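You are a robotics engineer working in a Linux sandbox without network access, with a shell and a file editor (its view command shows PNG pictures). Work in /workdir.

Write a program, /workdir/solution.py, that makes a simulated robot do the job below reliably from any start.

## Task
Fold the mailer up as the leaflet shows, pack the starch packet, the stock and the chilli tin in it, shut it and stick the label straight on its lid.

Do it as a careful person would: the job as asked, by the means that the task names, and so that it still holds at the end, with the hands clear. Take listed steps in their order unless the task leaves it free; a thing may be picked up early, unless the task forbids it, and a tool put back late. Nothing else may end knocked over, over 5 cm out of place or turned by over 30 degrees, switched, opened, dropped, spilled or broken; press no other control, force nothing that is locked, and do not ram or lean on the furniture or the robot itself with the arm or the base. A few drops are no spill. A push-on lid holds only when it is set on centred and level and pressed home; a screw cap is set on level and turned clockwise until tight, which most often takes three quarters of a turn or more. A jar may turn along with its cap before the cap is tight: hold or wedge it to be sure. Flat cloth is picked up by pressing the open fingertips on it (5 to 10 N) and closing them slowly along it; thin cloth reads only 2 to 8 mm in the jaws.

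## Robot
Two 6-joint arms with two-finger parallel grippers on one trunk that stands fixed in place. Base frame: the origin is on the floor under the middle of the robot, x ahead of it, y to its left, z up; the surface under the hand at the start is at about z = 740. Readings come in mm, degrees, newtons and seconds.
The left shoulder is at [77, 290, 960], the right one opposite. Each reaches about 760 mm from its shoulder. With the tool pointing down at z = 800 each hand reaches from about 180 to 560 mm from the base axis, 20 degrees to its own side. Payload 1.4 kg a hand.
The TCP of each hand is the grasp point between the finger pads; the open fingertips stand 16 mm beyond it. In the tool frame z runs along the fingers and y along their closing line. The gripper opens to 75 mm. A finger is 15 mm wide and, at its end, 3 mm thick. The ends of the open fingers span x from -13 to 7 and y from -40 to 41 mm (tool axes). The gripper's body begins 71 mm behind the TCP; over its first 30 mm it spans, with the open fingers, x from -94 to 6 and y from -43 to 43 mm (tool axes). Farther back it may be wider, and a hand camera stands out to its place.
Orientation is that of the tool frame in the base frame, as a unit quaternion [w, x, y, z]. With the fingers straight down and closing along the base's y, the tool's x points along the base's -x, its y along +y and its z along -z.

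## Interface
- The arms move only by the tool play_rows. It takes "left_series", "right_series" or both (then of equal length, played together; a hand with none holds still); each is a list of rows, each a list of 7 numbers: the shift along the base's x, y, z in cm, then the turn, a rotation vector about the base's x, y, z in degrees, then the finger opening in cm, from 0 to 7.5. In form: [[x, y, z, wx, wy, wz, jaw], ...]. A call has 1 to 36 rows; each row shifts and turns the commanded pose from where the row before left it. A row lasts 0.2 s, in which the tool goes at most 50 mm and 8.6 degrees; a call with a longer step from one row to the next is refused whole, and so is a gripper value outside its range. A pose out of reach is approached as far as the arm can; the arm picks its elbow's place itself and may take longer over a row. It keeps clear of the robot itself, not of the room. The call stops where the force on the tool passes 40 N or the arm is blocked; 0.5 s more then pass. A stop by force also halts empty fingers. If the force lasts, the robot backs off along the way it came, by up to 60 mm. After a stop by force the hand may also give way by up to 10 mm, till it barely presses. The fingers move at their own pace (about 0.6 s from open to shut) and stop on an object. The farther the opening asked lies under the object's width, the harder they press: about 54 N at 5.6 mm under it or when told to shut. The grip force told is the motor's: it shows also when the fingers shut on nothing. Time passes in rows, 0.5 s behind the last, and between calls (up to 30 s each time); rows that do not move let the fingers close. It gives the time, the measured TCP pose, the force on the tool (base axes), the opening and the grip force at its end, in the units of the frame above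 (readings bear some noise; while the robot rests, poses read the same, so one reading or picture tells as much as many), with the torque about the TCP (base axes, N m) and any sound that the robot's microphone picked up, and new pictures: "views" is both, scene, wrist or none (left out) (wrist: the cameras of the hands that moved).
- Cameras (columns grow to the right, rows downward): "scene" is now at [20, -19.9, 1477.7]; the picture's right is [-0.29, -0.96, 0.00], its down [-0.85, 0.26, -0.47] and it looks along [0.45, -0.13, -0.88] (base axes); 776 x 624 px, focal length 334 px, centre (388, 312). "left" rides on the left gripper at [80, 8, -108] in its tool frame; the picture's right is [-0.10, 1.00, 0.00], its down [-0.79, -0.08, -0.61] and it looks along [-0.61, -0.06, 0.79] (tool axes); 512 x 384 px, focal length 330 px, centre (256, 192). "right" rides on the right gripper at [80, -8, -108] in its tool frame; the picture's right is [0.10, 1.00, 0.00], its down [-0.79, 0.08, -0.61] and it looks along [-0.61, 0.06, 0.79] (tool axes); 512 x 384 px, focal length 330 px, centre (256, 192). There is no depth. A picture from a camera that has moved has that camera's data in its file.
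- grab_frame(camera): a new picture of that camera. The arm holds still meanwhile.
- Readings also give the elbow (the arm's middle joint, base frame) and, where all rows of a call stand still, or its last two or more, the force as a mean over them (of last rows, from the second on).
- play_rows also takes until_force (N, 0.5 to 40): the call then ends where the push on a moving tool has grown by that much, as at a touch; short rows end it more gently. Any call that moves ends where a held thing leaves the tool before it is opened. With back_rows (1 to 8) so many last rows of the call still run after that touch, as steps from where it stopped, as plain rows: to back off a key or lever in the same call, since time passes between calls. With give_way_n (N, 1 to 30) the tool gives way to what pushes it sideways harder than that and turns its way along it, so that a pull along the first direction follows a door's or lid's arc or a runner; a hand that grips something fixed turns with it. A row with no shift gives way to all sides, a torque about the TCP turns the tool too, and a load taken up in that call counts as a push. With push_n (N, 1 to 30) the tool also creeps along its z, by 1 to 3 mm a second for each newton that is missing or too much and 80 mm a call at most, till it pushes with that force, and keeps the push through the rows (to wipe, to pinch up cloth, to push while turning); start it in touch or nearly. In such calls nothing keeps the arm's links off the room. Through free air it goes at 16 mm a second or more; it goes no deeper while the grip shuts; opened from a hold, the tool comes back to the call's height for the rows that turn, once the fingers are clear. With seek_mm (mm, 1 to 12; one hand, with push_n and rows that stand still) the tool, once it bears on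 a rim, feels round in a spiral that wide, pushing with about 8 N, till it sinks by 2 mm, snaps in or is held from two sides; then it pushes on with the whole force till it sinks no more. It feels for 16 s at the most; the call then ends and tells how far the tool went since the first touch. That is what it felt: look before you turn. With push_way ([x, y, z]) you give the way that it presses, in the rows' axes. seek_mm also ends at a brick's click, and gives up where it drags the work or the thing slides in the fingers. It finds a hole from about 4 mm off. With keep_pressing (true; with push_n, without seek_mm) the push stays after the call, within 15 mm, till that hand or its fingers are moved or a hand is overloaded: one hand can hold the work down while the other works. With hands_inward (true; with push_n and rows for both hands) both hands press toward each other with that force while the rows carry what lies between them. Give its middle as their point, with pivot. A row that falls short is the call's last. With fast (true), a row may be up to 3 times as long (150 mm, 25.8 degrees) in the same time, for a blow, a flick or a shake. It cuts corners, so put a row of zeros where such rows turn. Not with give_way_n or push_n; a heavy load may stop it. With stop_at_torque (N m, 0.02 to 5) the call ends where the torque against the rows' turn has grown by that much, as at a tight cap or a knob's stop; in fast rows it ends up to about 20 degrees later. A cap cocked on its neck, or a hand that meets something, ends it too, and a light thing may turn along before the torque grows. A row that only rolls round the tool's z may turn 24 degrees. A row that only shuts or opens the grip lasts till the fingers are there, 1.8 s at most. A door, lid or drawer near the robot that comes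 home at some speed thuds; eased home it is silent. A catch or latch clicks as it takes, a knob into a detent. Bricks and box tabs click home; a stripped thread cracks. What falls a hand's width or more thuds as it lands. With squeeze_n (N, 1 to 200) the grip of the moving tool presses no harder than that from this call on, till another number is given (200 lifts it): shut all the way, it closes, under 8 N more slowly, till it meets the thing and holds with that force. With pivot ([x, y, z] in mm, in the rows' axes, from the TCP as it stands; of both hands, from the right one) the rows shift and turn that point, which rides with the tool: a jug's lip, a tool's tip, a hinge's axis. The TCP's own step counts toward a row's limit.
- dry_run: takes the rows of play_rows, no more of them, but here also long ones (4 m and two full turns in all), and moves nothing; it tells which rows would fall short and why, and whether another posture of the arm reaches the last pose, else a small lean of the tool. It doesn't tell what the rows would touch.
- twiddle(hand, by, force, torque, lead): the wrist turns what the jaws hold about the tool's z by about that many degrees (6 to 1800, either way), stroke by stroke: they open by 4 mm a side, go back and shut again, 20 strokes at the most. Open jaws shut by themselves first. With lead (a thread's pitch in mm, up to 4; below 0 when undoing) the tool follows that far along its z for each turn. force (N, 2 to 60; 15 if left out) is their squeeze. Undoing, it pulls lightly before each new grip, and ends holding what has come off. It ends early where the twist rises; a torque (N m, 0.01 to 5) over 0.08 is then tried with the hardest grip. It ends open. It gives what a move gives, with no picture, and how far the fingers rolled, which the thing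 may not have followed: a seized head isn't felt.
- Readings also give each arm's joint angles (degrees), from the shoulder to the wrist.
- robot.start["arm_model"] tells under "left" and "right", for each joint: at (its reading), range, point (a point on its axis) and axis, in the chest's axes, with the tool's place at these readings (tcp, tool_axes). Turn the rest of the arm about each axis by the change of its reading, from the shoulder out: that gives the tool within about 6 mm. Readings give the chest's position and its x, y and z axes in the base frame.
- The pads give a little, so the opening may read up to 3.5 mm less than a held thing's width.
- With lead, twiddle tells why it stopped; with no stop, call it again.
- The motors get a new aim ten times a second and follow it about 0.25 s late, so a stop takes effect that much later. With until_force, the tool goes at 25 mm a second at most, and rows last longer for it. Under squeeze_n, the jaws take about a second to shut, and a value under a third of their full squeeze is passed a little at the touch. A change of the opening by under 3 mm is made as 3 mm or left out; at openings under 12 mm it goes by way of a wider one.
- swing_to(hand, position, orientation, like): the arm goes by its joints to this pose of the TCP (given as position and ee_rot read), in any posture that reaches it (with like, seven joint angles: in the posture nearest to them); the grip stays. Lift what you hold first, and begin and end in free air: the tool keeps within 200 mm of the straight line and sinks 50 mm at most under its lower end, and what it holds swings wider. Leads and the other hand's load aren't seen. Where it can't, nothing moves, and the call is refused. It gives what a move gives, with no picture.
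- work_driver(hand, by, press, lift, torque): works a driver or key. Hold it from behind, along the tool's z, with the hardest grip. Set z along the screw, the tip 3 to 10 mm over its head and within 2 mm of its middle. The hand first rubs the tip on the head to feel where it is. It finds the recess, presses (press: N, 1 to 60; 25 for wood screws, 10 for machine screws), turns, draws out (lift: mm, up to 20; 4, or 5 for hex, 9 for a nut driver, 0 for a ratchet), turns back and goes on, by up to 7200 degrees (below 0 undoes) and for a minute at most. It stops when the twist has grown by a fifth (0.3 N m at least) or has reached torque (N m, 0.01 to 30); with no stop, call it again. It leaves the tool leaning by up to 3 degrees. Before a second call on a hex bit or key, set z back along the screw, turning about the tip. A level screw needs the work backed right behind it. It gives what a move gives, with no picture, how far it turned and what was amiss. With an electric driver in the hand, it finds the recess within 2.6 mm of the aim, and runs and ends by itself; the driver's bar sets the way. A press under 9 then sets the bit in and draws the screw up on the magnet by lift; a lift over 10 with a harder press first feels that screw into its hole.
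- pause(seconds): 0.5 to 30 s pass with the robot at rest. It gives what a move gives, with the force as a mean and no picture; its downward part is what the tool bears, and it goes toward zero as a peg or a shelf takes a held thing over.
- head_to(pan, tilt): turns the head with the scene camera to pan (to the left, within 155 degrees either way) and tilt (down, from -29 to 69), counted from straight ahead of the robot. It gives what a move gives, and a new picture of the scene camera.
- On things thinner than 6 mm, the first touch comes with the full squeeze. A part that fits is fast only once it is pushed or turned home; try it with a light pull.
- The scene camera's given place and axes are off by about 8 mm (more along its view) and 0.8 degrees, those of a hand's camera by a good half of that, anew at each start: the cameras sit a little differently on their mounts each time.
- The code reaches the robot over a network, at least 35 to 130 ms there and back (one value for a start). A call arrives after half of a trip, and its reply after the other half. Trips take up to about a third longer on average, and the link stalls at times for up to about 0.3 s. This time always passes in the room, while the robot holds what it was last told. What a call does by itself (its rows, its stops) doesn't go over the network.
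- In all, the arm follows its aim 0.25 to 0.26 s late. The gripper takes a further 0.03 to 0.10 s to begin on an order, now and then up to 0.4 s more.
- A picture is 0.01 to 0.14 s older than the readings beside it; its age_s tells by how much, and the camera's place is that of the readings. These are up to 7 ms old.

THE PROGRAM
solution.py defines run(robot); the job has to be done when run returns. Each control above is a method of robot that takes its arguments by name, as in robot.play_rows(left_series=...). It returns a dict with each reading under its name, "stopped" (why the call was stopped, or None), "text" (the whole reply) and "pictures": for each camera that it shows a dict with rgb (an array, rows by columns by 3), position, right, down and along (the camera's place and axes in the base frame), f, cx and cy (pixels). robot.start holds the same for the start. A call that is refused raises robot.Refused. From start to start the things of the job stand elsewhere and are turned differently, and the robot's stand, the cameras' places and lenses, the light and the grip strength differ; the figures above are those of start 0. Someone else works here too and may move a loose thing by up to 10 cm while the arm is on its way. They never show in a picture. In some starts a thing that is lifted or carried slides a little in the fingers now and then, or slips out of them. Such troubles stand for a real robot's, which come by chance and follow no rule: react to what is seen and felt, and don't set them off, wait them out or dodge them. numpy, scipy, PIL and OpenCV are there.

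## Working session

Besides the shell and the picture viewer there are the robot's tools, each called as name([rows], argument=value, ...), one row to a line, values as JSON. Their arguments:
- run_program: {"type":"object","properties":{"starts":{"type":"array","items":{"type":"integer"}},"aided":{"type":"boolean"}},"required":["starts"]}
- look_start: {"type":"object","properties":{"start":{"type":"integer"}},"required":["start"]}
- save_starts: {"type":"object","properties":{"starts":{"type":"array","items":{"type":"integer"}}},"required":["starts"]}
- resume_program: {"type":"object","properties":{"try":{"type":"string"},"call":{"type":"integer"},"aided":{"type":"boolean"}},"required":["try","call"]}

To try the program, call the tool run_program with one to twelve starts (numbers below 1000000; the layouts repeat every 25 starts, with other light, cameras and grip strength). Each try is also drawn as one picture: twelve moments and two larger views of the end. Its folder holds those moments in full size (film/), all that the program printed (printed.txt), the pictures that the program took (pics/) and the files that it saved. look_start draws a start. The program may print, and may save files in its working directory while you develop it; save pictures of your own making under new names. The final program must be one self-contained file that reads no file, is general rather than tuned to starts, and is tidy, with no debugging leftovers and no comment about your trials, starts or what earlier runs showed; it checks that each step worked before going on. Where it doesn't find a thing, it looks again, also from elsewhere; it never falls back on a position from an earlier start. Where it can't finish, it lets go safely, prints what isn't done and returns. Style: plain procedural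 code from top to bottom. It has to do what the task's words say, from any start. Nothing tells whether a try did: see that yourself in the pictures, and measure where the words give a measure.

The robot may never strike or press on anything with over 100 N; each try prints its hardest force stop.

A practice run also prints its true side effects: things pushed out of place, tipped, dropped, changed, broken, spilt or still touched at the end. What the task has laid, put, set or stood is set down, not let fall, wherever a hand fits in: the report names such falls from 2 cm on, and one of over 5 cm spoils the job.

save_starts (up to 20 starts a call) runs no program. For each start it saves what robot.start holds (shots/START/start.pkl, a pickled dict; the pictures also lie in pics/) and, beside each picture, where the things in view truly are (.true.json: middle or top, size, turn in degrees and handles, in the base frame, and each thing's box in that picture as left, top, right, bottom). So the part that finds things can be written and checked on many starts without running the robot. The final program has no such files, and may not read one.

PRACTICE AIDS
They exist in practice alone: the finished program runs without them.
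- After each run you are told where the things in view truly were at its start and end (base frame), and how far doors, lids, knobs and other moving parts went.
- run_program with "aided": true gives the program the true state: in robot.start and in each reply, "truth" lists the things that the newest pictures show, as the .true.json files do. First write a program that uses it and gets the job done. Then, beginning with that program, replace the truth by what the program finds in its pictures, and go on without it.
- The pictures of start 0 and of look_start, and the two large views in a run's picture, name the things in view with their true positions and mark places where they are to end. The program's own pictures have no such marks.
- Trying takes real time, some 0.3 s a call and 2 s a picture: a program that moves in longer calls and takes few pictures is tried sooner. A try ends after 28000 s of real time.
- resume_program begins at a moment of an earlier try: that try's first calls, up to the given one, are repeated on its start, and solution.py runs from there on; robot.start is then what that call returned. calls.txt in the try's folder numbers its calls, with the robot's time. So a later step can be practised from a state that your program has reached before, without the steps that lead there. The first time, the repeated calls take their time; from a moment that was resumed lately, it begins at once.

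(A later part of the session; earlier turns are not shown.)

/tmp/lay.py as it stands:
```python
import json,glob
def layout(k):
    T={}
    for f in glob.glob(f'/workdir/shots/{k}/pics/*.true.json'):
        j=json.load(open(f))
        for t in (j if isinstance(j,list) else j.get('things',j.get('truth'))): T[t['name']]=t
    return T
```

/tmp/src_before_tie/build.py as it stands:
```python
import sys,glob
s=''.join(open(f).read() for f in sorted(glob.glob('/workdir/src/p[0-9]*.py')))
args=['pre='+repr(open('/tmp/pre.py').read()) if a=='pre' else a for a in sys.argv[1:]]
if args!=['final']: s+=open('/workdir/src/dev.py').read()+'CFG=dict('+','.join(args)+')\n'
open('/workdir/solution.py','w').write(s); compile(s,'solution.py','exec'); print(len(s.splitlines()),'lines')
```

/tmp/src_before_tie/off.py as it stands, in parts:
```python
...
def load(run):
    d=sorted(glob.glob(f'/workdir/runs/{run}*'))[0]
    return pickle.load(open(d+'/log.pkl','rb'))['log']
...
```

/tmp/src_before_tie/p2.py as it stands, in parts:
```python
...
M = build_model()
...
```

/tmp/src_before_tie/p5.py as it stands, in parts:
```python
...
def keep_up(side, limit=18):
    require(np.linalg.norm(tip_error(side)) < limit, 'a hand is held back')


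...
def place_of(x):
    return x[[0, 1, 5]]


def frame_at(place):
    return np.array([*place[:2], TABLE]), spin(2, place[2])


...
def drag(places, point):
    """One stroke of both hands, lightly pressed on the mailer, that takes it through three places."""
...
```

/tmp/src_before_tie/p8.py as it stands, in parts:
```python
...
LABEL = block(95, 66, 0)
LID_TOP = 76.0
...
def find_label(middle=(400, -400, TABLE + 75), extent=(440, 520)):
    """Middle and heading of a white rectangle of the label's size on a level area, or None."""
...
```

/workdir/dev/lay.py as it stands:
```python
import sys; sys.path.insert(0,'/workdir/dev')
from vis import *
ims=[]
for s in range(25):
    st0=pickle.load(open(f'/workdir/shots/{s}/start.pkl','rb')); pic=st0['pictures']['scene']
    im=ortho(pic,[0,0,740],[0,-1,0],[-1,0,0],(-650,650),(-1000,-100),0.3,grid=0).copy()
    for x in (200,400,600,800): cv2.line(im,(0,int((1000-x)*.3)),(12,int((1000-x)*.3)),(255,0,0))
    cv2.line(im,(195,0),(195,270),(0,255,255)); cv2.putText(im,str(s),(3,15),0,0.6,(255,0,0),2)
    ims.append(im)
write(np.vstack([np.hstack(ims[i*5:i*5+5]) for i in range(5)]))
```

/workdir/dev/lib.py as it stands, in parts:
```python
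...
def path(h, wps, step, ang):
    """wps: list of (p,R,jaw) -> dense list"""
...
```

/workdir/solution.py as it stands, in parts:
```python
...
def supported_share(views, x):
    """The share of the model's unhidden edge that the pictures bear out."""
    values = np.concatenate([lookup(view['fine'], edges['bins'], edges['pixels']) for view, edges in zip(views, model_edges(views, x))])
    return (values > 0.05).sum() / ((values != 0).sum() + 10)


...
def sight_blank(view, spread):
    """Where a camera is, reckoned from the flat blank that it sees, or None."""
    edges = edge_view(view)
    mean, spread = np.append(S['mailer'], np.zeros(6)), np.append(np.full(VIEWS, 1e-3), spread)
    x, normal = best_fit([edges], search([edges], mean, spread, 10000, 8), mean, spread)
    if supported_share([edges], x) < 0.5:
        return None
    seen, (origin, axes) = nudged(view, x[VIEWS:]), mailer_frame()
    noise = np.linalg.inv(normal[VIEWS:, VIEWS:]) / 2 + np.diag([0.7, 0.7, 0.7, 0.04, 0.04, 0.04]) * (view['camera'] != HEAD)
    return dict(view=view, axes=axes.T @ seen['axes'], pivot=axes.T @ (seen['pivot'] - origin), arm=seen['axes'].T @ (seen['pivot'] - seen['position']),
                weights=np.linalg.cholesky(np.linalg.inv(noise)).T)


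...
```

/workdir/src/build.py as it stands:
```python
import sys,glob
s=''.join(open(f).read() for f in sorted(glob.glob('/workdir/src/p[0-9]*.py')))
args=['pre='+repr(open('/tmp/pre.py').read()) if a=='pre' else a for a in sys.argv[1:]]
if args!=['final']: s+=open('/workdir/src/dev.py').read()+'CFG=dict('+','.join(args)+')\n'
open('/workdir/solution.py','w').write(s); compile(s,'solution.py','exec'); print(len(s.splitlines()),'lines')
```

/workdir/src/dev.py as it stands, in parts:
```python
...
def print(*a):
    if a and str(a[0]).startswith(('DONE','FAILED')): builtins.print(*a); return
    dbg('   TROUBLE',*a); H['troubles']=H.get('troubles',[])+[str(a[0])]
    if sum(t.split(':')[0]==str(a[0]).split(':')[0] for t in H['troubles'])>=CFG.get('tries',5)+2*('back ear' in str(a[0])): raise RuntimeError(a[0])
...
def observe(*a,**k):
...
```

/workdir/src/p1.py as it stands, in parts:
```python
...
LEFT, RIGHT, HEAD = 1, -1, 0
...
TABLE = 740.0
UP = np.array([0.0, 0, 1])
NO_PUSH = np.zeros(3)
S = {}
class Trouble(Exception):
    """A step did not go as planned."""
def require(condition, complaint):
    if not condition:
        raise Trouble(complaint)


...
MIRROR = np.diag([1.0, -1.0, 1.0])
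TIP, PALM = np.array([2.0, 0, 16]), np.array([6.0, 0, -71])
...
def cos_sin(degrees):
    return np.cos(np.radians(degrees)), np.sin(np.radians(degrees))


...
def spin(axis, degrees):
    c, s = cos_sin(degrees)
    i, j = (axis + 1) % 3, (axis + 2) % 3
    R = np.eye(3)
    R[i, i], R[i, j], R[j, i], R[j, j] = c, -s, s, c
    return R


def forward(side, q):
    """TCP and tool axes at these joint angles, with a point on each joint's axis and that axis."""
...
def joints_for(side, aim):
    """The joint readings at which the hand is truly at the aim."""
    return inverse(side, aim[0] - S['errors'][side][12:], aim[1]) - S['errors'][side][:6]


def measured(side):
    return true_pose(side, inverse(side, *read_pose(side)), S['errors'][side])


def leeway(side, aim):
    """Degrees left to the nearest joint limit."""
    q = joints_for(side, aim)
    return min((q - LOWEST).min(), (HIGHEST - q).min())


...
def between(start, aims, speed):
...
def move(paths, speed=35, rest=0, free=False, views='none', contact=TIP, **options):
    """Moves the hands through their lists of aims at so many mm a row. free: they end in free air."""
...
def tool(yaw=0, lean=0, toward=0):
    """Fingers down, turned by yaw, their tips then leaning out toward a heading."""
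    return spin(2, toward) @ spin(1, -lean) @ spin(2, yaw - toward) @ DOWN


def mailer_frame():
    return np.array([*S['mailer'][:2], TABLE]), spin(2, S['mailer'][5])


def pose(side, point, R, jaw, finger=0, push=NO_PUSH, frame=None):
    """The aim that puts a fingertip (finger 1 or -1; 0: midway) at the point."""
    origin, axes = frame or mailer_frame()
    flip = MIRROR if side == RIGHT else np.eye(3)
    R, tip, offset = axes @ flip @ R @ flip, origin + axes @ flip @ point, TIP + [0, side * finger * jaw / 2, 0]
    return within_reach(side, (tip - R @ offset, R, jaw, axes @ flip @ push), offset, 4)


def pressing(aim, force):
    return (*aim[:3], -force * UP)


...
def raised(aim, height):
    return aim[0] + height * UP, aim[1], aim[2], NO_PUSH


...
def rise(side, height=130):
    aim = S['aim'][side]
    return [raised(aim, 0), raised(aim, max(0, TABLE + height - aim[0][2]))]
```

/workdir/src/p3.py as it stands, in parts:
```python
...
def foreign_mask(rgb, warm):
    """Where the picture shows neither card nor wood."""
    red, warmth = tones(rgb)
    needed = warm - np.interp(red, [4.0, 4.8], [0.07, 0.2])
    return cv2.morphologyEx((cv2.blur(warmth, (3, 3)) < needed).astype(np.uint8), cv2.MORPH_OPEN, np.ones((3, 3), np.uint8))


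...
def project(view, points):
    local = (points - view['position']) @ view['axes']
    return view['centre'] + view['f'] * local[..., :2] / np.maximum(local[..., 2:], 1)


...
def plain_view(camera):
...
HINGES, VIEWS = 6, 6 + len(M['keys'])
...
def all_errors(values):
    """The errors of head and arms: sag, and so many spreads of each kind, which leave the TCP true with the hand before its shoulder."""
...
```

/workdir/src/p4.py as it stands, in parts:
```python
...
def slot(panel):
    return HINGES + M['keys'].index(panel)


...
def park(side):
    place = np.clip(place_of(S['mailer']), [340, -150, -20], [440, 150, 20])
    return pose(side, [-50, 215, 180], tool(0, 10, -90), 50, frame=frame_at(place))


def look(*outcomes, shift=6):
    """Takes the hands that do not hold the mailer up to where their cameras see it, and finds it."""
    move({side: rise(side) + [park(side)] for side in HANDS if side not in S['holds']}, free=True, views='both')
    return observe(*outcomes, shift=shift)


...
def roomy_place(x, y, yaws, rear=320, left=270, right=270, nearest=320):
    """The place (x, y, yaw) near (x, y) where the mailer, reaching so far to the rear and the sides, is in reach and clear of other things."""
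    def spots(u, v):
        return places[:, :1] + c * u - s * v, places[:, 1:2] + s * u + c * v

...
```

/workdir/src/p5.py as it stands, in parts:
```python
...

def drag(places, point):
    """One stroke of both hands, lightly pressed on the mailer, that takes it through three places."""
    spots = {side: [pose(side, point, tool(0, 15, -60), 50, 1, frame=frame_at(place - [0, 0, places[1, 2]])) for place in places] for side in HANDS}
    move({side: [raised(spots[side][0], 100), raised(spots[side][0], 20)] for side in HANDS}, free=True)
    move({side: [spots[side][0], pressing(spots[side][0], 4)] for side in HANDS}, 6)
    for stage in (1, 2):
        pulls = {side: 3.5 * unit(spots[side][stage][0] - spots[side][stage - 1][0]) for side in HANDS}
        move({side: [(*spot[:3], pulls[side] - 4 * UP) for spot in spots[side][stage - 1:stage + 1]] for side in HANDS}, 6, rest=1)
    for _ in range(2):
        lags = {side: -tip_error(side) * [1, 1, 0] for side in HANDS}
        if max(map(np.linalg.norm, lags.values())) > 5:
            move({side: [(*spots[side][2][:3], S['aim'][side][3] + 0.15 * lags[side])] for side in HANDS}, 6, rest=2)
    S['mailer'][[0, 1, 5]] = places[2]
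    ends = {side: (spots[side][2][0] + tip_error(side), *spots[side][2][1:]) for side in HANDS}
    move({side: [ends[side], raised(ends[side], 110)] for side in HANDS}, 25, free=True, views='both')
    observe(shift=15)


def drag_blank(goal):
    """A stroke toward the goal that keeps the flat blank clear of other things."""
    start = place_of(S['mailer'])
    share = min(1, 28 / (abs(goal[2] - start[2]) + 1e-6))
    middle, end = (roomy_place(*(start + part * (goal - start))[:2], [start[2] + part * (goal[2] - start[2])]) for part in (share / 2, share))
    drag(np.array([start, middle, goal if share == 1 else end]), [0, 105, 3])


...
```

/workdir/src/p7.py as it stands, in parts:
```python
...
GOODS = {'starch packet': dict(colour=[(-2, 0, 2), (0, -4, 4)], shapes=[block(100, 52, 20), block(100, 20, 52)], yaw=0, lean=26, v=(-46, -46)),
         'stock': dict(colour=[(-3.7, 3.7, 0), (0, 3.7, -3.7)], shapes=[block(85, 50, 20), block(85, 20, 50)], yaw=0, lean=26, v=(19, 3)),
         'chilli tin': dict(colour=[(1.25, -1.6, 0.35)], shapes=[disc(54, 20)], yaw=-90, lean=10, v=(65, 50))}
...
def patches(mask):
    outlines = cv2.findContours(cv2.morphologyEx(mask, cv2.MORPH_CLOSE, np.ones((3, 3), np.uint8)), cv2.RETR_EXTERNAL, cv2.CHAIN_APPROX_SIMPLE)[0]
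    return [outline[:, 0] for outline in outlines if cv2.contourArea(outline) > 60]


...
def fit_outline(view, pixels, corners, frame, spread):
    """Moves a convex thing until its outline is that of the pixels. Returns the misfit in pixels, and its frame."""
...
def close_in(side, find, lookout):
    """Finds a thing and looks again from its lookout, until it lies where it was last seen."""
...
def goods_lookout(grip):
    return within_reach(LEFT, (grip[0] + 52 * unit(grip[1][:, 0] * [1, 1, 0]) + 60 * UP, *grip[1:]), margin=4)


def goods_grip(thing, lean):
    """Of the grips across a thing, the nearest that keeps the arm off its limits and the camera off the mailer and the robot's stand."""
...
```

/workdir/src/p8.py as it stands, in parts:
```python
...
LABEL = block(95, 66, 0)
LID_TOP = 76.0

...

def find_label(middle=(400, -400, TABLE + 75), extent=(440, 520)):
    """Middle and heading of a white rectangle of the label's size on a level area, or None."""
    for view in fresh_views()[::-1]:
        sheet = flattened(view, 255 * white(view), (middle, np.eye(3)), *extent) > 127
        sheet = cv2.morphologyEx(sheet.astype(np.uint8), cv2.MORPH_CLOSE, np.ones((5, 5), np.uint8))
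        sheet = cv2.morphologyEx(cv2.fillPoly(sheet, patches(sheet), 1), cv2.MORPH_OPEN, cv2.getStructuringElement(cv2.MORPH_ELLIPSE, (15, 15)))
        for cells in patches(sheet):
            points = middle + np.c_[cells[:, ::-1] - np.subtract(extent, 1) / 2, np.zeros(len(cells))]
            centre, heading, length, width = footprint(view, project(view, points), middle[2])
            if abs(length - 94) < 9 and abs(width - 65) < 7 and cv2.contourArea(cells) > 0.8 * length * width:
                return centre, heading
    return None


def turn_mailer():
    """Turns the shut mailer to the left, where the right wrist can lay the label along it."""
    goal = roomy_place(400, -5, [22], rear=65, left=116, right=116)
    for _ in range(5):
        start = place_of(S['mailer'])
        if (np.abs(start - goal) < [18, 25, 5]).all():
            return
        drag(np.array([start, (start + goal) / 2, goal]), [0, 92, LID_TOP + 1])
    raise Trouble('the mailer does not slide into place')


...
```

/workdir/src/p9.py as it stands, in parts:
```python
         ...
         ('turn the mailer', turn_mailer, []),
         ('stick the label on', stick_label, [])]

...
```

```bash
cd /workdir && cat > /tmp/h2.py <<'EOF'
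import sys; sys.path.insert(0,'/workdir/src')
from off import *
import off
G=pickle.load(open('/tmp/gset.pkl','rb')); NE=pickle.load(open('/workdir/newerr.pkl','rb'))
def mk(kind,k):
    def white(view):
        foreign, rgb = foreign_mask(view['rgb'], S['warm'][view['camera']]), view['rgb']
        ch = rgb[...,2] if kind=='b' else rgb[...,1] if kind=='g' else rgb.min(2)
        brightest = cv2.dilate(cv2.blur(ch, (3, 3)), np.ones((21, 21), np.uint8))
        return foreign * (ch > np.maximum(k * np.median(ch[foreign == 0]), 0.64 * brightest)).astype(np.uint8)
    return white
V=[('b',.75),('g',.6),('g',.75),('m',.75),('m',.9)]
for o in G:
    tr=[t for t in o['r'].get('truth',[]) if t['name']=='label']
    if not tr or 'right' not in o['r']['pictures'] or not ('seek' in o['where'] or 'close_in' in o['where'] or 'take' in o['where']): continue
    if abs(tr[0]['centre'][2]-815)>3 or tr[0]['centre'][1]>-250: continue
    st=o['run'].split('start')[1]
    if st not in NE: continue
    S.update(reply=o['r'],errors=NE[st][0],warm=o['warm'])
    s=f"{o['run']} {o['n']} {o['where'][:9]:9s}"
    for v in V:
        off.white=mk(*v); f=find_label()
        s+=' |'+(f"{(f[0]-tr[0]['centre'])[0]:5.1f}{(f[0]-tr[0]['centre'])[1]:5.1f}{f[1]-tr[0]['yaw']-90:5.1f}" if f else '      none     ')
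    print(s)
EOF
python3 /tmp/h2.py
```

```text
(no output)
```

```bash
cd /workdir && python3 - <<'EOF'
import pickle,collections
G=pickle.load(open('/tmp/gset.pkl','rb'))
print(collections.Counter((o['where'],tuple(o['r']['pictures'])) for o in G))
o=[o for o in G if 'label' in o['where']][0]; print(o.keys(), o['r'].keys())
EOF
cat src/dev.py
```

```text
Counter({('close_in/seek:1259', ('scene', 'left')): 47, ('pack/close_in:1271', ('left',)): 47, ('close_in/seek:1259', ('scene', 'right')): 27, ('pack:1316', ('left',)): 22, ('pack/look:642', ('scene', 'right', 'left')): 21, ('pack:1325', ('scene', 'left')): 21, ('take_label/close_in:1271', ('right',)): 20, ('recover/look:642', ('scene', 'right', 'left')): 18, ('<module>:74', ('scene', 'right', 'left')): 8, ('stick_label:1584', ('scene', 'right', 'left')): 6, ('close_in/seek:1253', ('scene', 'left')): 4, ('pack/close_in:1265', ('left',)): 4, ('close_in/seek:1189', ('scene', 'left')): 3, ('pack/close_in:1201', ('left',)): 3, ('pack:1254', ('scene', 'left')): 3, ('pack/look:631', ('scene', 'right', 'left')): 3, ('pack:1318', ('scene', 'left')): 3, ('stick_label/look:642', ('scene', 'right', 'left')): 3, ('stick_label:1572', ('scene', 'right', 'left')): 2})
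dict_keys(['run', 'n', 'where', 'step', 'r', 'T', 'errors', 'warm', 'gauge', 'aim']) dict_keys(['stopped', 'text', 'time', 'left_position', 'left_ee_rot', 'left_wrist_force', 'left_ft_torque', 'left_width', 'left_finger_force', 'left_joint angles', 'left_elbow', 'right_position', 'right_ee_rot', 'right_wrist_force', 'right_ft_torque', 'right_width', 'right_finger_force', 'right_joint angles', 'right_elbow', "left joints allow a turn about the tool's z of", "right joints allow a turn about the tool's z of", 'chest position', 'chest axes', 'head pan, tilt', 'pictures'])


# ======== dev harness
import os, sys, pickle, copy, glob, builtins, traceback, time
cv2.setNumThreads(1)
np.set_printoptions(precision=1, suppress=True, linewidth=220)
H=dict(n=0,log=[],truth={},seen=[],gauge=None,last={})
TN={'front':'front wall','back':'back wall','lid':'lid','tuck':'tuck flap','outer':'outer wall','top':'wall top','inner':'inner wall','wing':'lid wing'}
def tname(k): return 'mailer '+(TN[k] if isinstance(k,str) else NAME[k[1]]+' '+TN.get(k[0],k[0])) if k!='base' else None
def short(k): return {'front':'FW','back':'BW','lid':'LID','tuck':'TK'}[k] if isinstance(k,str) else NAME[k[1]][0].upper()+{'front ear':'FE','back ear':'BE','outer':'O','top':'T','inner':'I','wing':'W'}[k[0]]
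def dbg(*a):
    with open('dbg.txt','a') as f: builtins.print(*a,file=f)
def print(*a):
    if a and str(a[0]).startswith(('DONE','FAILED')): builtins.print(*a); return
    dbg('   TROUBLE',*a); H['troubles']=H.get('troubles',[])+[str(a[0])]
    if sum(t.split(':')[0]==str(a[0]).split(':')[0] for t in H['troubles'])>=CFG.get('tries',5)+2*('back ear' in str(a[0])): raise RuntimeError(a[0])
def snap(): return {k:(v if k=='room' else copy.deepcopy(v)) for k,v in S.items() if k not in('robot','reply')}
def to_gauge(p,yaw):
    t,e=H['gauge']; d=spin(2,e[2]-t[2])@[p[0]-t[0],p[1]-t[1],0]; return np.array([e[0]+d[0],e[1]+d[1],yaw+e[2]-t[2]])
def true_place():
    m=H['truth']['mailer']; return to_gauge(m['centre'],m['yaw']+90)
def true_angles(): return {k:H['truth'][tname(k)]['now'] for k in M['keys'][1:] if tname(k) in H['truth']}
def status():
    s=''
    if not S['mailer'][0]: return s
    o,A=frame_at(true_place()) if H['gauge'] is not None else mailer_frame()
    for side in HANDS:
        p,R=measured(side); n=NAME[side]; t=A.T@(p+R@TIP-o); e=A.T@tip_error(side)
        q=f"{n[0].upper()}{t.round().astype(int)}e{e.round().astype(int)}F{np.round(S['reply'][n+'_wrist_force']).astype(int)}w{opening(side):.{int(opening(side)<12)}f}{'/%.0f'%S['reply'][n+'_finger_force'] if 5<opening(side)<12 else ''} "
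        if side not in H['last'] or np.abs(np.r_[t,opening(side)]-H['last'][side]).max()>2.5 or n+'_series' in H['args']: s+=q; H['last'][side]=np.r_[t,opening(side)]
    if H['gauge'] is not None:
        m=H['truth']['mailer']; s+=f"M{(true_place()-place_of(S['mailer'])).round().astype(int)}"+(f"t{m['tilt']} " if m['tilt'] else ' ')
        for k,v in true_angles().items():
            if abs(v-H['last'].get(k,0))>(0.4 if k[0] in('top','inner','outer') and v>50 else 2.5): s+=f"{short(k)}={v:.{int(k[0] in('top','inner') and v>60)}f} "; H['last'][k]=v
        for n in ('starch packet','stock','chilli tin','label'):
            if n in H['seen']:
                t=H['truth'][n]; g=to_gauge(t['centre'],t['yaw']+90); c=np.r_[A.T@(np.r_[g[:2],t['centre'][2]]-o),g[2]-true_place()[2],t['tilt']]
                w=np.r_[t['centre'],t['yaw'],t['tilt']]
                if np.abs(w-H['last'].setdefault(n,w)).max()>2: s+=f"{n[:3]}{c.round().astype(int)} "; H['last'][n]=w
    return ' '.join(s.replace('[ ','[').split()).replace('[ ','[')
class Wrap:
    def __init__(s,r): s.r=r; s.start=r.start; s.Refused=r.Refused
    def __getattr__(s,n):
        f=getattr(s.r,n)
        def g(**k):
            fr=[x for x in traceback.extract_stack()[:-1] if x.name not in('move','<lambda>','run','g','attempt')]; where='/'.join(x.name for x in fr[-2:] if x.filename==fr[-1].filename)+f':{fr[-1].lineno}'
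            if n=='play_rows' and k.get('views')=='none' and any(w in where for w in CFG.get('pics',())): k['views']=CFG.get('pic_kind','wrist')
            r=f(**k); H['n']+=1; H['args']=k
            for t in r.get('truth',[]): H['truth'][t['name']]=t
            H['seen']=[t['name'] for t in r.get('truth',[])]
            H['log'].append({'n':H['n'],'r':dict(r),'call':n,'where':where,'aim':copy.deepcopy(S['aim'])}); S['reply']=r
            dbg(f"#{H['n']} {where} {status()}")
            if r.get('stopped'): dbg("   STOPPED",r['stopped'])
            for key in r:
                if key not in('stopped','text','time','truth','pictures') and not key.startswith(('left_','right_','chest','head','stop')) and 'joints allow' not in key: dbg("   >>",key,r[key])
            return r
        return g
marks=[]
def mark(name): marks.append(dict(step=name,time=S['reply']['time'],S=snap(),H=copy.deepcopy({k:H[k] for k in('n','truth','gauge')})))
real_move=move
def move(*a,**k):
    if not marks or marks[-1]['time']!=S['reply']['time']: mark(marks[-1]['step'] if marks else '')
    return real_move(*a,**k)
real_observe=observe
def observe(*a,**k):
    before=snap(); t0=time.process_time(); q=real_observe(*a,**k); e=H['log'][-1]; e['observe']=dict(S=before,a=a,k=k,x=S['mailer'].copy())
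    qq=supported_share([edge_view(v) for v in fresh_views()],np.r_[S['mailer'],np.zeros(6*len(fresh_views()))])
    if H['gauge'] is None: dbg(f'   see q={qq:.2f}',place_of(S['mailer'])); return q
    d=place_of(S['mailer'])-true_place(); T=true_angles(); bad={k:angle(k)-v for k,v in T.items() if abs(angle(k)-v)>5 and tname(k) in H['seen']}
    e['observe'].update(place=true_place(),angles={k:v for k,v in T.items() if tname(k) in H['seen']},tilt=H['truth']['mailer']['tilt'])
    wrong=(np.abs(d)>[6,6,2.5]).any() or any(abs(v)>12 for v in bad.values())
    dbg(f"   {'VISION BAD' if wrong else 'see'} q={qq:.2f} at {place_of(S['mailer']).round()} err{d} "+' '.join(f'{short(k)}{v:+.0f}' for k,v in bad.items())+f' {time.process_time()-t0:.1f}s')
    if wrong and CFG.get('override',True):
        S['mailer'][[0,1,5]]=true_place()
        for k in bad: S['mailer'][slot(k)]=T[k]
    return q
def run(robot):
    w=Wrap(robot); begin(w); first=([n for n,*_ in STEPS]+['end']).index(CFG.get('first',STEPS[0][0]))
    for t in robot.start.get('truth',[]): H['truth'][t['name']]=t
    if robot.start['time']>0:
        start=os.getcwd().split('_start')[-1]; found=None
        for f in sorted(glob.glob(f'/workdir/runs/*_start{start}/marks.pkl'),reverse=True):
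            found=found or next((m for m in pickle.load(open(f,'rb'))[::-1] if abs(m['time']-robot.start['time'])<.06),None)
        S.update(found['S']); H.update(found['H']); first=([n for n,*_ in STEPS]+['end']).index(CFG.get('first',found['step'])); w.start=robot.start
        for k,v in found['S'].items(): S[k]=v
    result='DONE'; name=''
    try:
        if 'pre' in CFG: name='pre'; dbg('=== pre'); exec(CFG['pre'],globals())
        for name,step,loose in STEPS[first:]:
            mark(name)
            if name==CFG.get('until'): break
            dbg(f"=== {name}: call {H['n']} t={S['reply']['time']}"); require(attempt(name,step,loose),'gave up')
            if name=='find the blank' and 'mailer' in H['truth']:
                m=H['truth']['mailer']; H['gauge']=np.array([*m['centre'][:2],m['yaw']+90]),place_of(S['mailer']); dbg('   gauge',H['gauge'][1]-H['gauge'][0],S['errors'][1],S['errors'][2])
        mark(name if name==CFG.get('until') else 'end')
    except Exception as e:
        result=f'FAILED {name}: {e!r}'; dbg(traceback.format_exc() if not isinstance(e,(Trouble,RuntimeError)) else '')
        try: w.play_rows(left_series=[[0]*6+[S['aim'][1][2]/10]],right_series=[[0]*6+[S['aim'][-1][2]/10]],views='both')
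        except Exception: pass
    finally:
        dbg('RESULT',result); print(result)
        pickle.dump({'log':H['log'],'gauge':H['gauge'],'S':snap()},open('log.pkl','wb')); pickle.dump(marks,open('marks.pkl','wb'))
```

```bash
cd /workdir && sed -i "s/tr=\[t for t in o\['r'\].get('truth',\[\]) if t\['name'\]=='label'\]/tr=[o['T']['label']] if 'label' in o['T'] else []/" /tmp/h2.py && python3 /tmp/h2.py
```

```text
083_start100 301 close_in/ | -1.5  0.5 -2.0 | -1.4  0.5 -0.5 | -1.4  0.5 -0.5 | -1.5  0.5 -2.0 | -1.5  0.5 -2.0
083_start100 302 take_labe |  1.0 -1.8 -0.1 |  1.0 -1.8 -0.1 |  1.0 -1.8 -0.1 |  1.0 -1.8 -0.1 |  1.0 -1.8 -0.1
083_start102 287 close_in/ |  2.4 -1.9 -0.1 |  2.4 -1.9 -0.1 |  2.4 -1.9 -0.1 |  2.4 -1.9 -0.1 |  2.4 -1.9 -0.1
083_start102 288 take_labe |  2.5 -3.1  0.5 |  2.5 -3.1  0.5 |  2.5 -3.1  0.5 |  2.5 -3.1  0.5 |  2.5 -3.1  0.5
083_start112 336 close_in/ |  2.4 -1.4 -0.4 |  2.4 -1.4 -0.4 |  2.4 -1.4 -0.4 |  2.4 -1.4 -0.4 |  2.4 -1.4 -0.4
083_start112 337 take_labe | -2.0 -2.2  0.0 | -2.0 -2.2  0.0 | -2.0 -2.2  0.0 | -2.0 -2.2  0.0 | -2.0 -2.2  0.0
083_start114 320 close_in/ | -4.2 -0.2 -1.0 | -4.3 -0.0 -0.9 | -4.3 -0.0 -0.9 | -4.2 -0.2 -1.0 | -4.2 -0.2 -1.0
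083_start114 321 take_labe |      none      | -3.9  1.7 -0.3 | -3.9  1.7 -0.3 |      none      | -3.8  1.9 -0.6
083_start114 330 close_in/ | -4.1 -0.3 -1.0 | -4.2 -0.2 -1.0 | -4.2 -0.2 -1.0 | -4.1 -0.3 -1.0 | -4.1 -0.3 -1.0
083_start114 331 take_labe |      none      | -3.7  1.7  0.2 | -3.7  1.7  0.2 |      none      | -3.6  1.8 -0.2
083_start124 301 close_in/ | -3.4  0.6 -1.2 | -3.4  0.6 -1.2 | -3.4  0.6 -1.2 | -3.4  0.6 -1.2 | -3.4  0.6 -1.2
083_start124 302 take_labe |      none      | -5.6 -1.3 -0.6 | -5.6 -1.3 -0.6 | -6.0 -0.9 -0.2 | -6.0 -0.9 -0.2
083_start124 303 close_in/ | -3.4  0.6 -1.2 | -3.4  0.6 -1.2 | -3.4  0.6 -1.2 | -3.4  0.6 -1.2 | -3.4  0.6 -1.2
083_start124 304 take_labe |      none      | -5.7 -0.8 -0.6 | -5.7 -0.8 -0.6 | -5.9 -0.4 -0.5 | -5.9 -0.4 -0.5
083_start124 305 close_in/ | -3.4  0.5 -1.2 | -3.6  0.7 -2.0 | -3.6  0.7 -2.0 | -3.4  0.5 -1.2 | -3.4  0.5 -1.2
083_start124 306 take_labe |      none      | -6.5 -1.1 -0.3 | -6.5 -1.1 -0.3 | -6.3 -1.3 -0.3 | -6.3 -1.3 -0.3
083_start124 307 close_in/ | -3.4  0.6 -1.2 | -3.4  0.6 -1.2 | -3.4  0.6 -1.2 | -3.4  0.6 -1.2 | -3.4  0.6 -1.2
083_start124 308 take_labe |      none      | -6.0 -1.0 -0.8 | -6.0 -1.0 -0.8 | -6.0 -1.0 -0.8 | -6.0 -1.0 -0.8
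083_start124 309 close_in/ | -3.4  0.6 -1.2 | -3.4  0.6 -1.2 | -3.4  0.6 -1.2 | -3.4  0.6 -1.2 | -3.4  0.6 -1.2
083_start124 310 take_labe |      none      | -5.9 -1.8 -0.9 | -5.9 -1.8 -0.9 | -6.1 -1.4 -0.9 | -6.1 -1.4 -0.9
083_start124 311 close_in/ | -3.4  0.5 -0.9 | -3.4  0.5 -0.9 | -3.4  0.5 -0.9 | -3.4  0.5 -0.9 | -3.4  0.5 -0.9
083_start124 315 close_in/ | -3.4  0.5 -0.9 | -3.4  0.5 -0.9 | -3.4  0.5 -0.9 | -3.4  0.5 -0.9 | -3.4  0.5 -0.9
083_start124 316 take_labe | -6.2  0.0 -0.3 | -5.8 -0.9 -0.6 | -5.8 -0.9 -0.6 | -5.8 -0.8 -0.3 | -5.8 -0.8 -0.3
083_start124 317 close_in/ | -3.5  0.7 -1.6 | -3.5  0.7 -1.6 | -3.5  0.7 -1.6 | -3.5  0.7 -1.6 | -3.5  0.7 -1.6
083_start124 318 take_labe |      none      | -6.1 -1.4 -0.3 | -6.1 -1.4 -0.3 | -6.1 -1.4 -0.3 | -6.1 -1.4 -0.3
083_start124 319 close_in/ | -3.4  0.6 -1.2 | -3.4  0.6 -1.2 | -3.4  0.6 -1.2 | -3.4  0.6 -1.2 | -3.4  0.6 -1.2
083_start124 320 take_labe |      none      | -5.4 -2.0 -0.2 | -5.4 -2.0 -0.2 | -6.2 -0.8  0.1 | -6.2 -0.8  0.1
083_start124 321 close_in/ | -3.4  0.5 -1.2 | -3.4  0.5 -1.2 | -3.4  0.5 -1.2 | -3.4  0.5 -1.2 | -3.4  0.5 -1.2
083_start124 322 take_labe |      none      | -5.7 -1.9 -0.6 | -5.7 -1.9 -0.6 | -6.2 -1.2 -0.9 | -6.2 -1.2 -0.9
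083_start124 323 close_in/ | -3.4  0.5 -0.9 | -3.4  0.5 -0.9 | -3.4  0.5 -0.9 | -3.4  0.5 -0.9 | -3.4  0.5 -0.9
083_start124 324 take_labe |      none      | -6.0 -1.2  0.1 | -6.0 -1.2  0.1 | -6.2 -0.8  0.1 | -6.2 -0.8  0.1
083_start124 325 close_in/ | -3.4  0.5 -0.9 | -3.4  0.5 -1.1 | -3.4  0.5 -1.1 | -3.4  0.5 -0.9 | -3.4  0.5 -0.9
083_start124 329 close_in/ | -3.3  0.7 -0.9 | -3.4  0.6 -1.2 | -3.4  0.6 -1.2 | -3.4  0.6 -1.2 | -3.4  0.6 -1.2
083_start124 330 take_labe |      none      | -6.6 -0.4 -0.3 | -6.6 -0.4 -0.3 | -6.6 -0.4 -0.3 | -6.6 -0.4 -0.3
083_start124 331 close_in/ | -3.4  0.5 -1.2 | -3.4  0.5 -1.2 | -3.4  0.5 -1.2 | -3.4  0.5 -1.2 | -3.4  0.5 -1.2
083_start124 332 take_labe |      none      | -6.1 -0.3 -0.7 | -6.1 -0.3 -0.7 | -6.0 -0.5 -0.7 | -6.0 -0.5 -0.7
083_start124 333 close_in/ | -3.4  0.5 -0.9 | -3.4  0.5 -0.9 | -3.4  0.5 -0.9 | -3.4  0.5 -0.9 | -3.4  0.5 -0.9
083_start124 334 take_labe |      none      | -5.5 -1.1 -0.3 | -5.5 -1.1 -0.3 | -6.0 -0.2 -0.5 | -6.0 -0.2 -0.5
083_start124 335 close_in/ | -3.4  0.5 -0.9 | -3.4  0.5 -1.1 | -3.4  0.5 -1.1 | -3.4  0.5 -0.9 | -3.4  0.5 -0.9
083_start124 336 take_labe |      none      | -6.1 -1.6 -0.9 | -6.1 -1.6 -0.9 | -6.1 -1.6 -0.9 | -6.1 -1.6 -0.9
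083_start124 337 close_in/ | -3.4  0.5 -1.2 | -3.4  0.5 -1.2 | -3.4  0.5 -1.2 | -3.4  0.5 -1.2 | -3.4  0.5 -1.2
083_start124 338 take_labe |      none      | -5.4 -0.9 -0.7 | -5.4 -0.9 -0.7 | -5.3 -1.1 -0.7 | -5.3 -1.1 -0.7
083_start124 339 close_in/ | -3.4  0.6 -1.2 | -3.4  0.6 -1.2 | -3.4  0.6 -1.2 | -3.4  0.6 -1.2 | -3.4  0.6 -1.2
```

```bash
cd /workdir && cat > /tmp/e.py <<'EOF'
import sys; sys.path.insert(0,'/tmp'); from sub import *
between('p8','def white(view):','def find_label(','''def white(view):
    """Where the picture is bright and neither card nor wood."""
    foreign, green = foreign_mask(view['rgb'], S['warm'][view['camera']]), view['rgb'][..., 1]
    brightest = cv2.dilate(cv2.blur(green, (3, 3)), np.ones((21, 21), np.uint8))
    return foreign * (green > np.maximum(0.65 * np.median(green[foreign == 0]), 0.64 * brightest)).astype(np.uint8)


''')
between('p8','def turn_mailer():',None,'''def label_on_lid():
    return find_label(mailer_frame()[0] + LID_TOP * UP, (220, 220))


def turn_mailer():
    """Turns the shut mailer to the left, where the right wrist can lay the label along it."""
    goal = roomy_place(395, -5, [32], rear=65, left=116, right=116)
    for strokes in range(5):
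        start = place_of(S['mailer'])
        if (np.abs(start - goal) < np.multiply([18, 25, 5], 1 + strokes / 4)).all():
            return
        drag(np.array([start, (start + goal) / 2, goal]), [0, 92, LID_TOP + 1], 7)
    raise Trouble('the mailer does not slide into place')


def take_label():
    """Pinches the end that stands out of the feeder, aslant where the arm needs it, and peels the label off."""
    def aim(label, along, up, jaw, lean, slant=0):
        R = spin(2, label[1] + slant) @ tool(-90, lean)
        return label[0] + spin(2, label[1]) @ [along, 0, up] - R @ (TIP - [0, jaw / 2, 0]), R, jaw, NO_PUSH

    def ease(way):
        outermost = forward(RIGHT, joints_for(RIGHT, aim(label, -66, -10, 0, *way)))[2][:, 1].min()
        return min(0, leeway(RIGHT, aim(label, -45, 0, 0, *way)) - 4, (outermost - table_edge - 76) / 3)

    label = close_in(RIGHT, find_label, lambda label: aim(label, -92, 40, 72, 25))
    table_edge = np.percentile(4 * (S['room'][120:190] > 0).argmax(1) - 700, 20)  # a wall may stand there
    way = max(((55, 0), (50, 0), (45, 0), (45, -8), (45, 8), (42, -14), (42, 14), (38, 14)), key=ease)
    c, s = cos_sin(way[0])
    depth = 5 + 12.5 * c / s
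    jaw = (depth + 14) / s
    move({RIGHT: [aim(label, -80, 14, jaw, *way), aim(label, -66, -depth, jaw, *way)]}, 15, free=True)
    move({RIGHT: [aim(label, -35, -depth, jaw, *way)]}, 8, rest=1)
    keep_up(RIGHT, 9)
    move({RIGHT: [aim(label, -35, 2 - share * depth, share * jaw, *way) for share in (0.8, 0.6, 0.4, 0, 0, 0, 0)]}, squeeze_n=200)
    S['label'] = np.array([[0, 1, 0], [0, 0, 1], [1, 0, 0]]) @ spin(2, -way[1])
    move({RIGHT: [aim(label, along, up, 0, *way) for along, up in ((-39, 20), (-43, 50), (-43, 110))]}, 7)


def held_label():
    """Frame of the label in the right hand, as the left hand's camera sees it, or None."""
    view, (p, R) = plain_view(LEFT), measured(RIGHT)
    axes = R @ S['label'] @ spin(1, 4)
    expected = p + R @ TIP + 36 * axes[:, 0], axes
    middle = project(view, expected[0])
    fits = [fit_outline(view, pixels, LABEL, expected, [6, 6, 4, 2, 6, 8]) for pixels in patches(white(view)) if np.linalg.norm(pixels.mean(0) - middle) < 60]
    misfit, frame = min(fits, key=lambda fit: fit[0], default=(np.inf, None))
    return frame if misfit < 5 else None


def presser(u, z, R, jaw, force=0):
    return pose(LEFT, [u, LABEL_V, LID_TOP + z], R, jaw, 0, -force * UP)


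def lay_label():
    """The right hand lays the label's far end on the lid and lowers the rest; the left one holds it while the right one lets go."""
    def hover(u, v, z, slope):
        return pose(RIGHT, [u, -v, z], MIRROR @ spin(1, slope) @ S['label'].T @ MIRROR, 0)

    def layer(slope):
        c, s = cos_sin(slope)
        return origin + axes @ [49 - length * c, LABEL_V + offset, LID_TOP - 3 + length * s] - R @ TIP, R, 0, NO_PUSH

    if S['label'] is None:
        if label_on_lid():
            return
        take_label()
    slope = next((slope for slope in (30, 35, 40) if leeway(RIGHT, hover(-50, LABEL_V, 84, slope)) > 6), 45) + 25 * abs(S['label'][0, 0])
    move({RIGHT: [hover(40, -220, 190, 45), hover(-19, LABEL_V, 160, slope)], LEFT: [pose(LEFT, [10, 75, 200], tool(-90, 3, -90), 74)]}, 25, free=True, views='both')
    observe()
    label = held_label()
    if not label:
        S['label'] = None
        raise Trouble('the label is not in the fingers')
    (origin, axes), (p, R) = mailer_frame(), measured(RIGHT)
    skew = spin(2, -np.degrees(np.arctan2(*(axes.T @ label[1][:, 0])[1::-1])))
    span = axes.T @ skew @ (label[0] + 47.5 * label[1][:, 0] - p - R @ TIP)
    R, length, offset, slope = skew @ R, np.clip(np.hypot(span[0], span[2]), 78, 91), -span[1], np.degrees(np.arctan2(-span[2], span[0]))
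    move({RIGHT: [raised(layer(slope), 14)]}, 12, free=True)
    move({RIGHT: [layer(a) for a in (slope, slope, 26, 16, 10, 6)]}, 5, rest=1)
    sideways = tool(-90, 25, -90)
    move({LEFT: [presser(28, 55, sideways, 24), presser(28, 20, sideways, 24)]}, 20, free=True)
    move({LEFT: [presser(28, 0, sideways, 24), presser(28, 0, sideways, 24, 7)]}, 5, rest=1)
    laid, S['label'] = layer(6), None
    move({RIGHT: [(laid[0] + jaw / 2 * R[:, 1] * np.sign(R[2, 1]) - back * axes[:, 0], R, jaw, NO_PUSH)
                  for jaw, back in ((6, 0), (14, 0), (16, 0), (16, 0), (16, 12), (16, 40))]}, 4)
    move({RIGHT: rise(RIGHT, 160) + [park(RIGHT)], LEFT: [presser(28, 0, sideways, 24, 7)]})
    move({LEFT: [presser(28, 0, sideways, 24), presser(28, 25, sideways, 24)]}, 15)


def press_label():
    move({LEFT: rise(LEFT, 115) + [presser(20, 25, tool(0, 5), 48)]}, 20, free=True)
    for u in (8, -15, -38, 40):
        move({LEFT: [presser(u, z, tool(0, 5), 48, force) for z, force in ((16, 0), (0, 0), (0, 8), (0, 8), (0, 0), (16, 0))]}, 8)
    look()
    label = label_on_lid()
    require(label and abs(label[1] - S['mailer'][5]) < 7, 'the label does not lie straight on the lid')
''')
sub('p8','LID_TOP = 76.0','LID_TOP, LABEL_V = 76.0, -15.0')
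sub('p9',"""         ('stick the label on', stick_label, [])]""","""         ('lay the label on the lid', lay_label, []),
         ('press the label down', press_label, [])]""")
sub('p5','''def drag(places, point):''','''def drag(places, point, force):''')
sub('p5','pressing(spots[side][0], 4)]','pressing(spots[side][0], force)]')
sub('p5','pulls[side] - 4 * UP','pulls[side] - force * UP')
sub('p5','[0, 105, 3])','[0, 105, 3], 4)')
sub('p4',"""    return pose(side, [-50, 215, 180]""","""    return pose(side, [-50, 215, 180]""")
EOF
python3 /tmp/e.py
cat > /tmp/t3.py <<'EOF'
import sys; sys.path.insert(0,'/workdir/src'); sys.path.insert(0,'/tmp')
from off import *
from lay import *
S.update(errors=all_errors(np.zeros(45)),mailer=np.zeros(VIEWS),tries=0,aim={})
S['mailer'][[0,1,2]]=368,-25,TABLE
for k in M['keys'][1:]:
    n=k if isinstance(k,str) else k[0]
    S['mailer'][slot(k)]={'lid':-10,'tuck':0,'wing':0}.get(n,90)
for k in range(25):
    T=layout(k); s=f'{k:2d} '
    S['aim'][LEFT]=pose(LEFT,[240,395,240],tool(0),72,frame=frame_at([0,0,0]))
    for n in GOODS:
        c=np.array(T[n]['centre']); h=T[n]['yaw']+90*(n!='chilli tin')*0
        sz=T[n].get('size'); h=T[n]['yaw']+180 if n!='chilli tin' else 0
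        th=((np.array([*c[:2],TABLE+4]),spin(2,h)),GOODS[n]['shapes'][0])
        g=goods_grip(th,GOODS[n]['lean']); lo=goods_lookout(g); R=g[1]
        cam=g[0]+R@[80,8,-108]
        s+=f" | {n[:3]} {c[:2].astype(int)} hd{np.degrees(np.arctan2(-R[1,0],-R[0,0])):4.0f} ln{np.degrees(np.arccos(-R[2,2])):3.0f} tl{np.degrees(np.arcsin(R[2,1])):3.0f} lw{leeway(LEFT,g):3.0f},{leeway(LEFT,lo):3.0f}"
    print(s)
print(T['stock'])
EOF
python3 /tmp/t3.py
```

```text
 0  | sta [336 230] hd -79 ln 26 tl  0 lw 36, 36 | sto [425 241] hd -79 ln 26 tl  0 lw 44, 35 | chi [246 218] hd -90 ln 10 tl  0 lw 23, 26
 1  | sta [416 452] hd 103 ln 26 tl  0 lw 33, 24 | sto [504 468] hd -77 ln 26 tl  0 lw 14,  7 | chi [327 436] hd -60 ln 10 tl  0 lw 34, 24
 2  | sta [488 336] hd -97 ln 26 tl  0 lw 10,  3 | sto [575 320] hd  83 ln 26 tl  0 lw 11,  8 | chi [398 352] hd  -0 ln 10 tl  0 lw 58, 49
 3  | sta [449 480] hd  88 ln 26 tl  0 lw 52, 44 | sto [538 472] hd  88 ln 26 tl  0 lw 25, 24 | chi [359 489] hd -30 ln 10 tl  0 lw 56, 45
 4  | sta [442 284] hd  75 ln 26 tl  0 lw 35, 26 | sto [526 256] hd-105 ln 26 tl  0 lw 12,  6 | chi [356 313] hd -30 ln 10 tl  0 lw 46, 40
 5  | sta [394 234] hd -69 ln 26 tl  0 lw 48, 48 | sto [478 262] hd -69 ln 26 tl  0 lw 52, 44 | chi [307 206] hd -60 ln 10 tl  0 lw 38, 34
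 6  | sta [478 420] hd  82 ln 26 tl  0 lw 49, 41 | sto [566 402] hd  82 ln 26 tl  0 lw 19, 17 | chi [389 438] hd  -0 ln 10 tl  0 lw 60, 52
 7  | sta [406 382] hd -80 ln 26 tl  0 lw 18,  9 | sto [495 393] hd -80 ln 26 tl  0 lw 20, 13 | chi [316 370] hd -60 ln 10 tl  0 lw 37, 35
 8  | sta [358 434] hd  89 ln 26 tl  0 lw 46, 38 | sto [446 428] hd  89 ln 26 tl  0 lw 43, 35 | chi [267 441] hd  90 ln 10 tl  0 lw 34, 33
 9  | sta [410 423] hd  72 ln 26 tl  0 lw 54, 53 | sto [493 391] hd  72 ln 26 tl  0 lw 55, 44 | chi [325 456] hd -60 ln 10 tl  0 lw 30, 20
10  | sta [488 351] hd -98 ln 26 tl  0 lw  7, -0 | sto [575 333] hd  82 ln 26 tl  0 lw 12,  9 | chi [399 369] hd  -0 ln 10 tl  0 lw 59, 50
11  | sta [366 317] hd -89 ln 26 tl  0 lw 18,  8 | sto [455 314] hd -89 ln 26 tl  0 lw 21, 13 | chi [275 320] hd -90 ln 10 tl  0 lw 26, 13
12  | sta [370 480] hd 111 ln 26 tl  0 lw 31, 22 | sto [455 507] hd -69 ln 26 tl  0 lw 15,  8 | chi [284 452] hd  90 ln 10 tl  0 lw 39, 38
13  | sta [507 504] hd  89 ln 26 tl  0 lw 35, 34 | sto [596 498] hd  93 ln 27 tl -9 lw  9,  9 | chi [416 511] hd  -0 ln 10 tl  0 lw 52, 46
14  | sta [448 485] hd  85 ln 26 tl  0 lw 56, 46 | sto [537 473] hd  85 ln 26 tl  0 lw 27, 28 | chi [358 498] hd -30 ln 10 tl  0 lw 56, 44
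15  | sta [442 412] hd -68 ln 26 tl  0 lw 28, 20 | sto [527 440] hd -68 ln 26 tl  0 lw 24, 15 | chi [356 382] hd -30 ln 10 tl  0 lw 48, 44
16  | sta [443 329] hd -92 ln 26 tl  0 lw 15,  7 | sto [532 322] hd  88 ln 26 tl  0 lw 28, 18 | chi [353 337] hd -30 ln 10 tl  0 lw 45, 40
17  | sta [403 409] hd  88 ln 26 tl  0 lw 43, 33 | sto [491 401] hd  88 ln 26 tl  0 lw 39, 32 | chi [312 417] hd -60 ln 10 tl  0 lw 36, 25
18  | sta [446 361] hd -82 ln 26 tl  0 lw 21, 13 | sto [535 369] hd -82 ln 26 tl  0 lw 23, 11 | chi [356 354] hd -30 ln 10 tl  0 lw 47, 42
19  | sta [446 482] hd 105 ln 26 tl  0 lw 33, 26 | sto [533 501] hd 105 ln 26 tl  0 lw 11,  9 | chi [357 463] hd -30 ln 10 tl  0 lw 57, 47
20  | sta [381 365] hd  80 ln 26 tl  0 lw 44, 34 | sto [467 344] hd-100 ln 26 tl  0 lw  5, -2 | chi [292 386] hd -60 ln 10 tl  0 lw 33, 29
21  | sta [390 477] hd  86 ln 26 tl  0 lw 57, 49 | sto [478 465] hd  86 ln 26 tl  0 lw 51, 40 | chi [299 488] hd -60 ln 10 tl  0 lw 22, 13
22  | sta [425 324] hd -82 ln 26 tl  0 lw 26, 17 | sto [514 332] hd -82 ln 26 tl  0 lw 27, 20 | chi [334 316] hd -60 ln 10 tl  0 lw 40, 40
23  | sta [423 454] hd  90 ln 26 tl  0 lw 47, 39 | sto [512 449] hd  90 ln 26 tl  0 lw 37, 30 | chi [332 460] hd -60 ln 10 tl  0 lw 30, 21
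24  | sta [444 391] hd  89 ln 26 tl  0 lw 38, 29 | sto [532 385] hd  89 ln 26 tl  0 lw 32, 23 | chi [353 397] hd -30 ln 10 tl  0 lw 49, 45
{'name': 'stock', 'centre': [532.0, 385.0, 754.0], 'size': [85.0, 50.0, 20.0], 'yaw': -91.0, 'tilt': 0, 'foot_top_z': [744.0, 764.0], 'box': [187, 242, 228, 273]}
```

```bash
cd /workdir && cat > /tmp/e.py <<'EOF'
import sys; sys.path.insert(0,'/tmp'); from sub import *
sub('p3',"if supported_share([edges], x) < 0.5:","if supported_share([edges], x) < 0.5 - 0.04 * S['tries']:")
EOF
python3 /tmp/e.py && python3 src/build.py override=False tries=3 "pics=('lay_label',)" && python3 -c "import ast;ast.parse(open('solution.py').read())" && tail -3 solution.py && cat src/o.sh
```

```text
1856 lines
        dbg('RESULT',result); print(result)
        pickle.dump({'log':H['log'],'gauge':H['gauge'],'S':snap()},open('log.pkl','wb')); pickle.dump(marks,open('marks.pkl','wb'))
CFG=dict(override=False,tries=3,pics=('lay_label',))
#!/bin/bash
# o.sh RUN [start] [from-step pattern] : summary or detail
cd /workdir/runs; r=${1:-$(ls | tail -1 | cut -c1-3)}
if [ -z "$2" ]; then for d in ${r}_*; do echo "## $d $(grep RESULT $d/dbg.txt | cut -c1-170)"; grep -E "${G:-TROUBLE|BAD|>>|Error}" $d/dbg.txt | grep -v 'heard' | cut -c1-${W:-150} | head -${N:-6}; done
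else sed -n "/=== .*${3}/,\$p" ${r}_start$2/dbg.txt | cut -c1-${W:-200} | head -${N:-70}; fi
```

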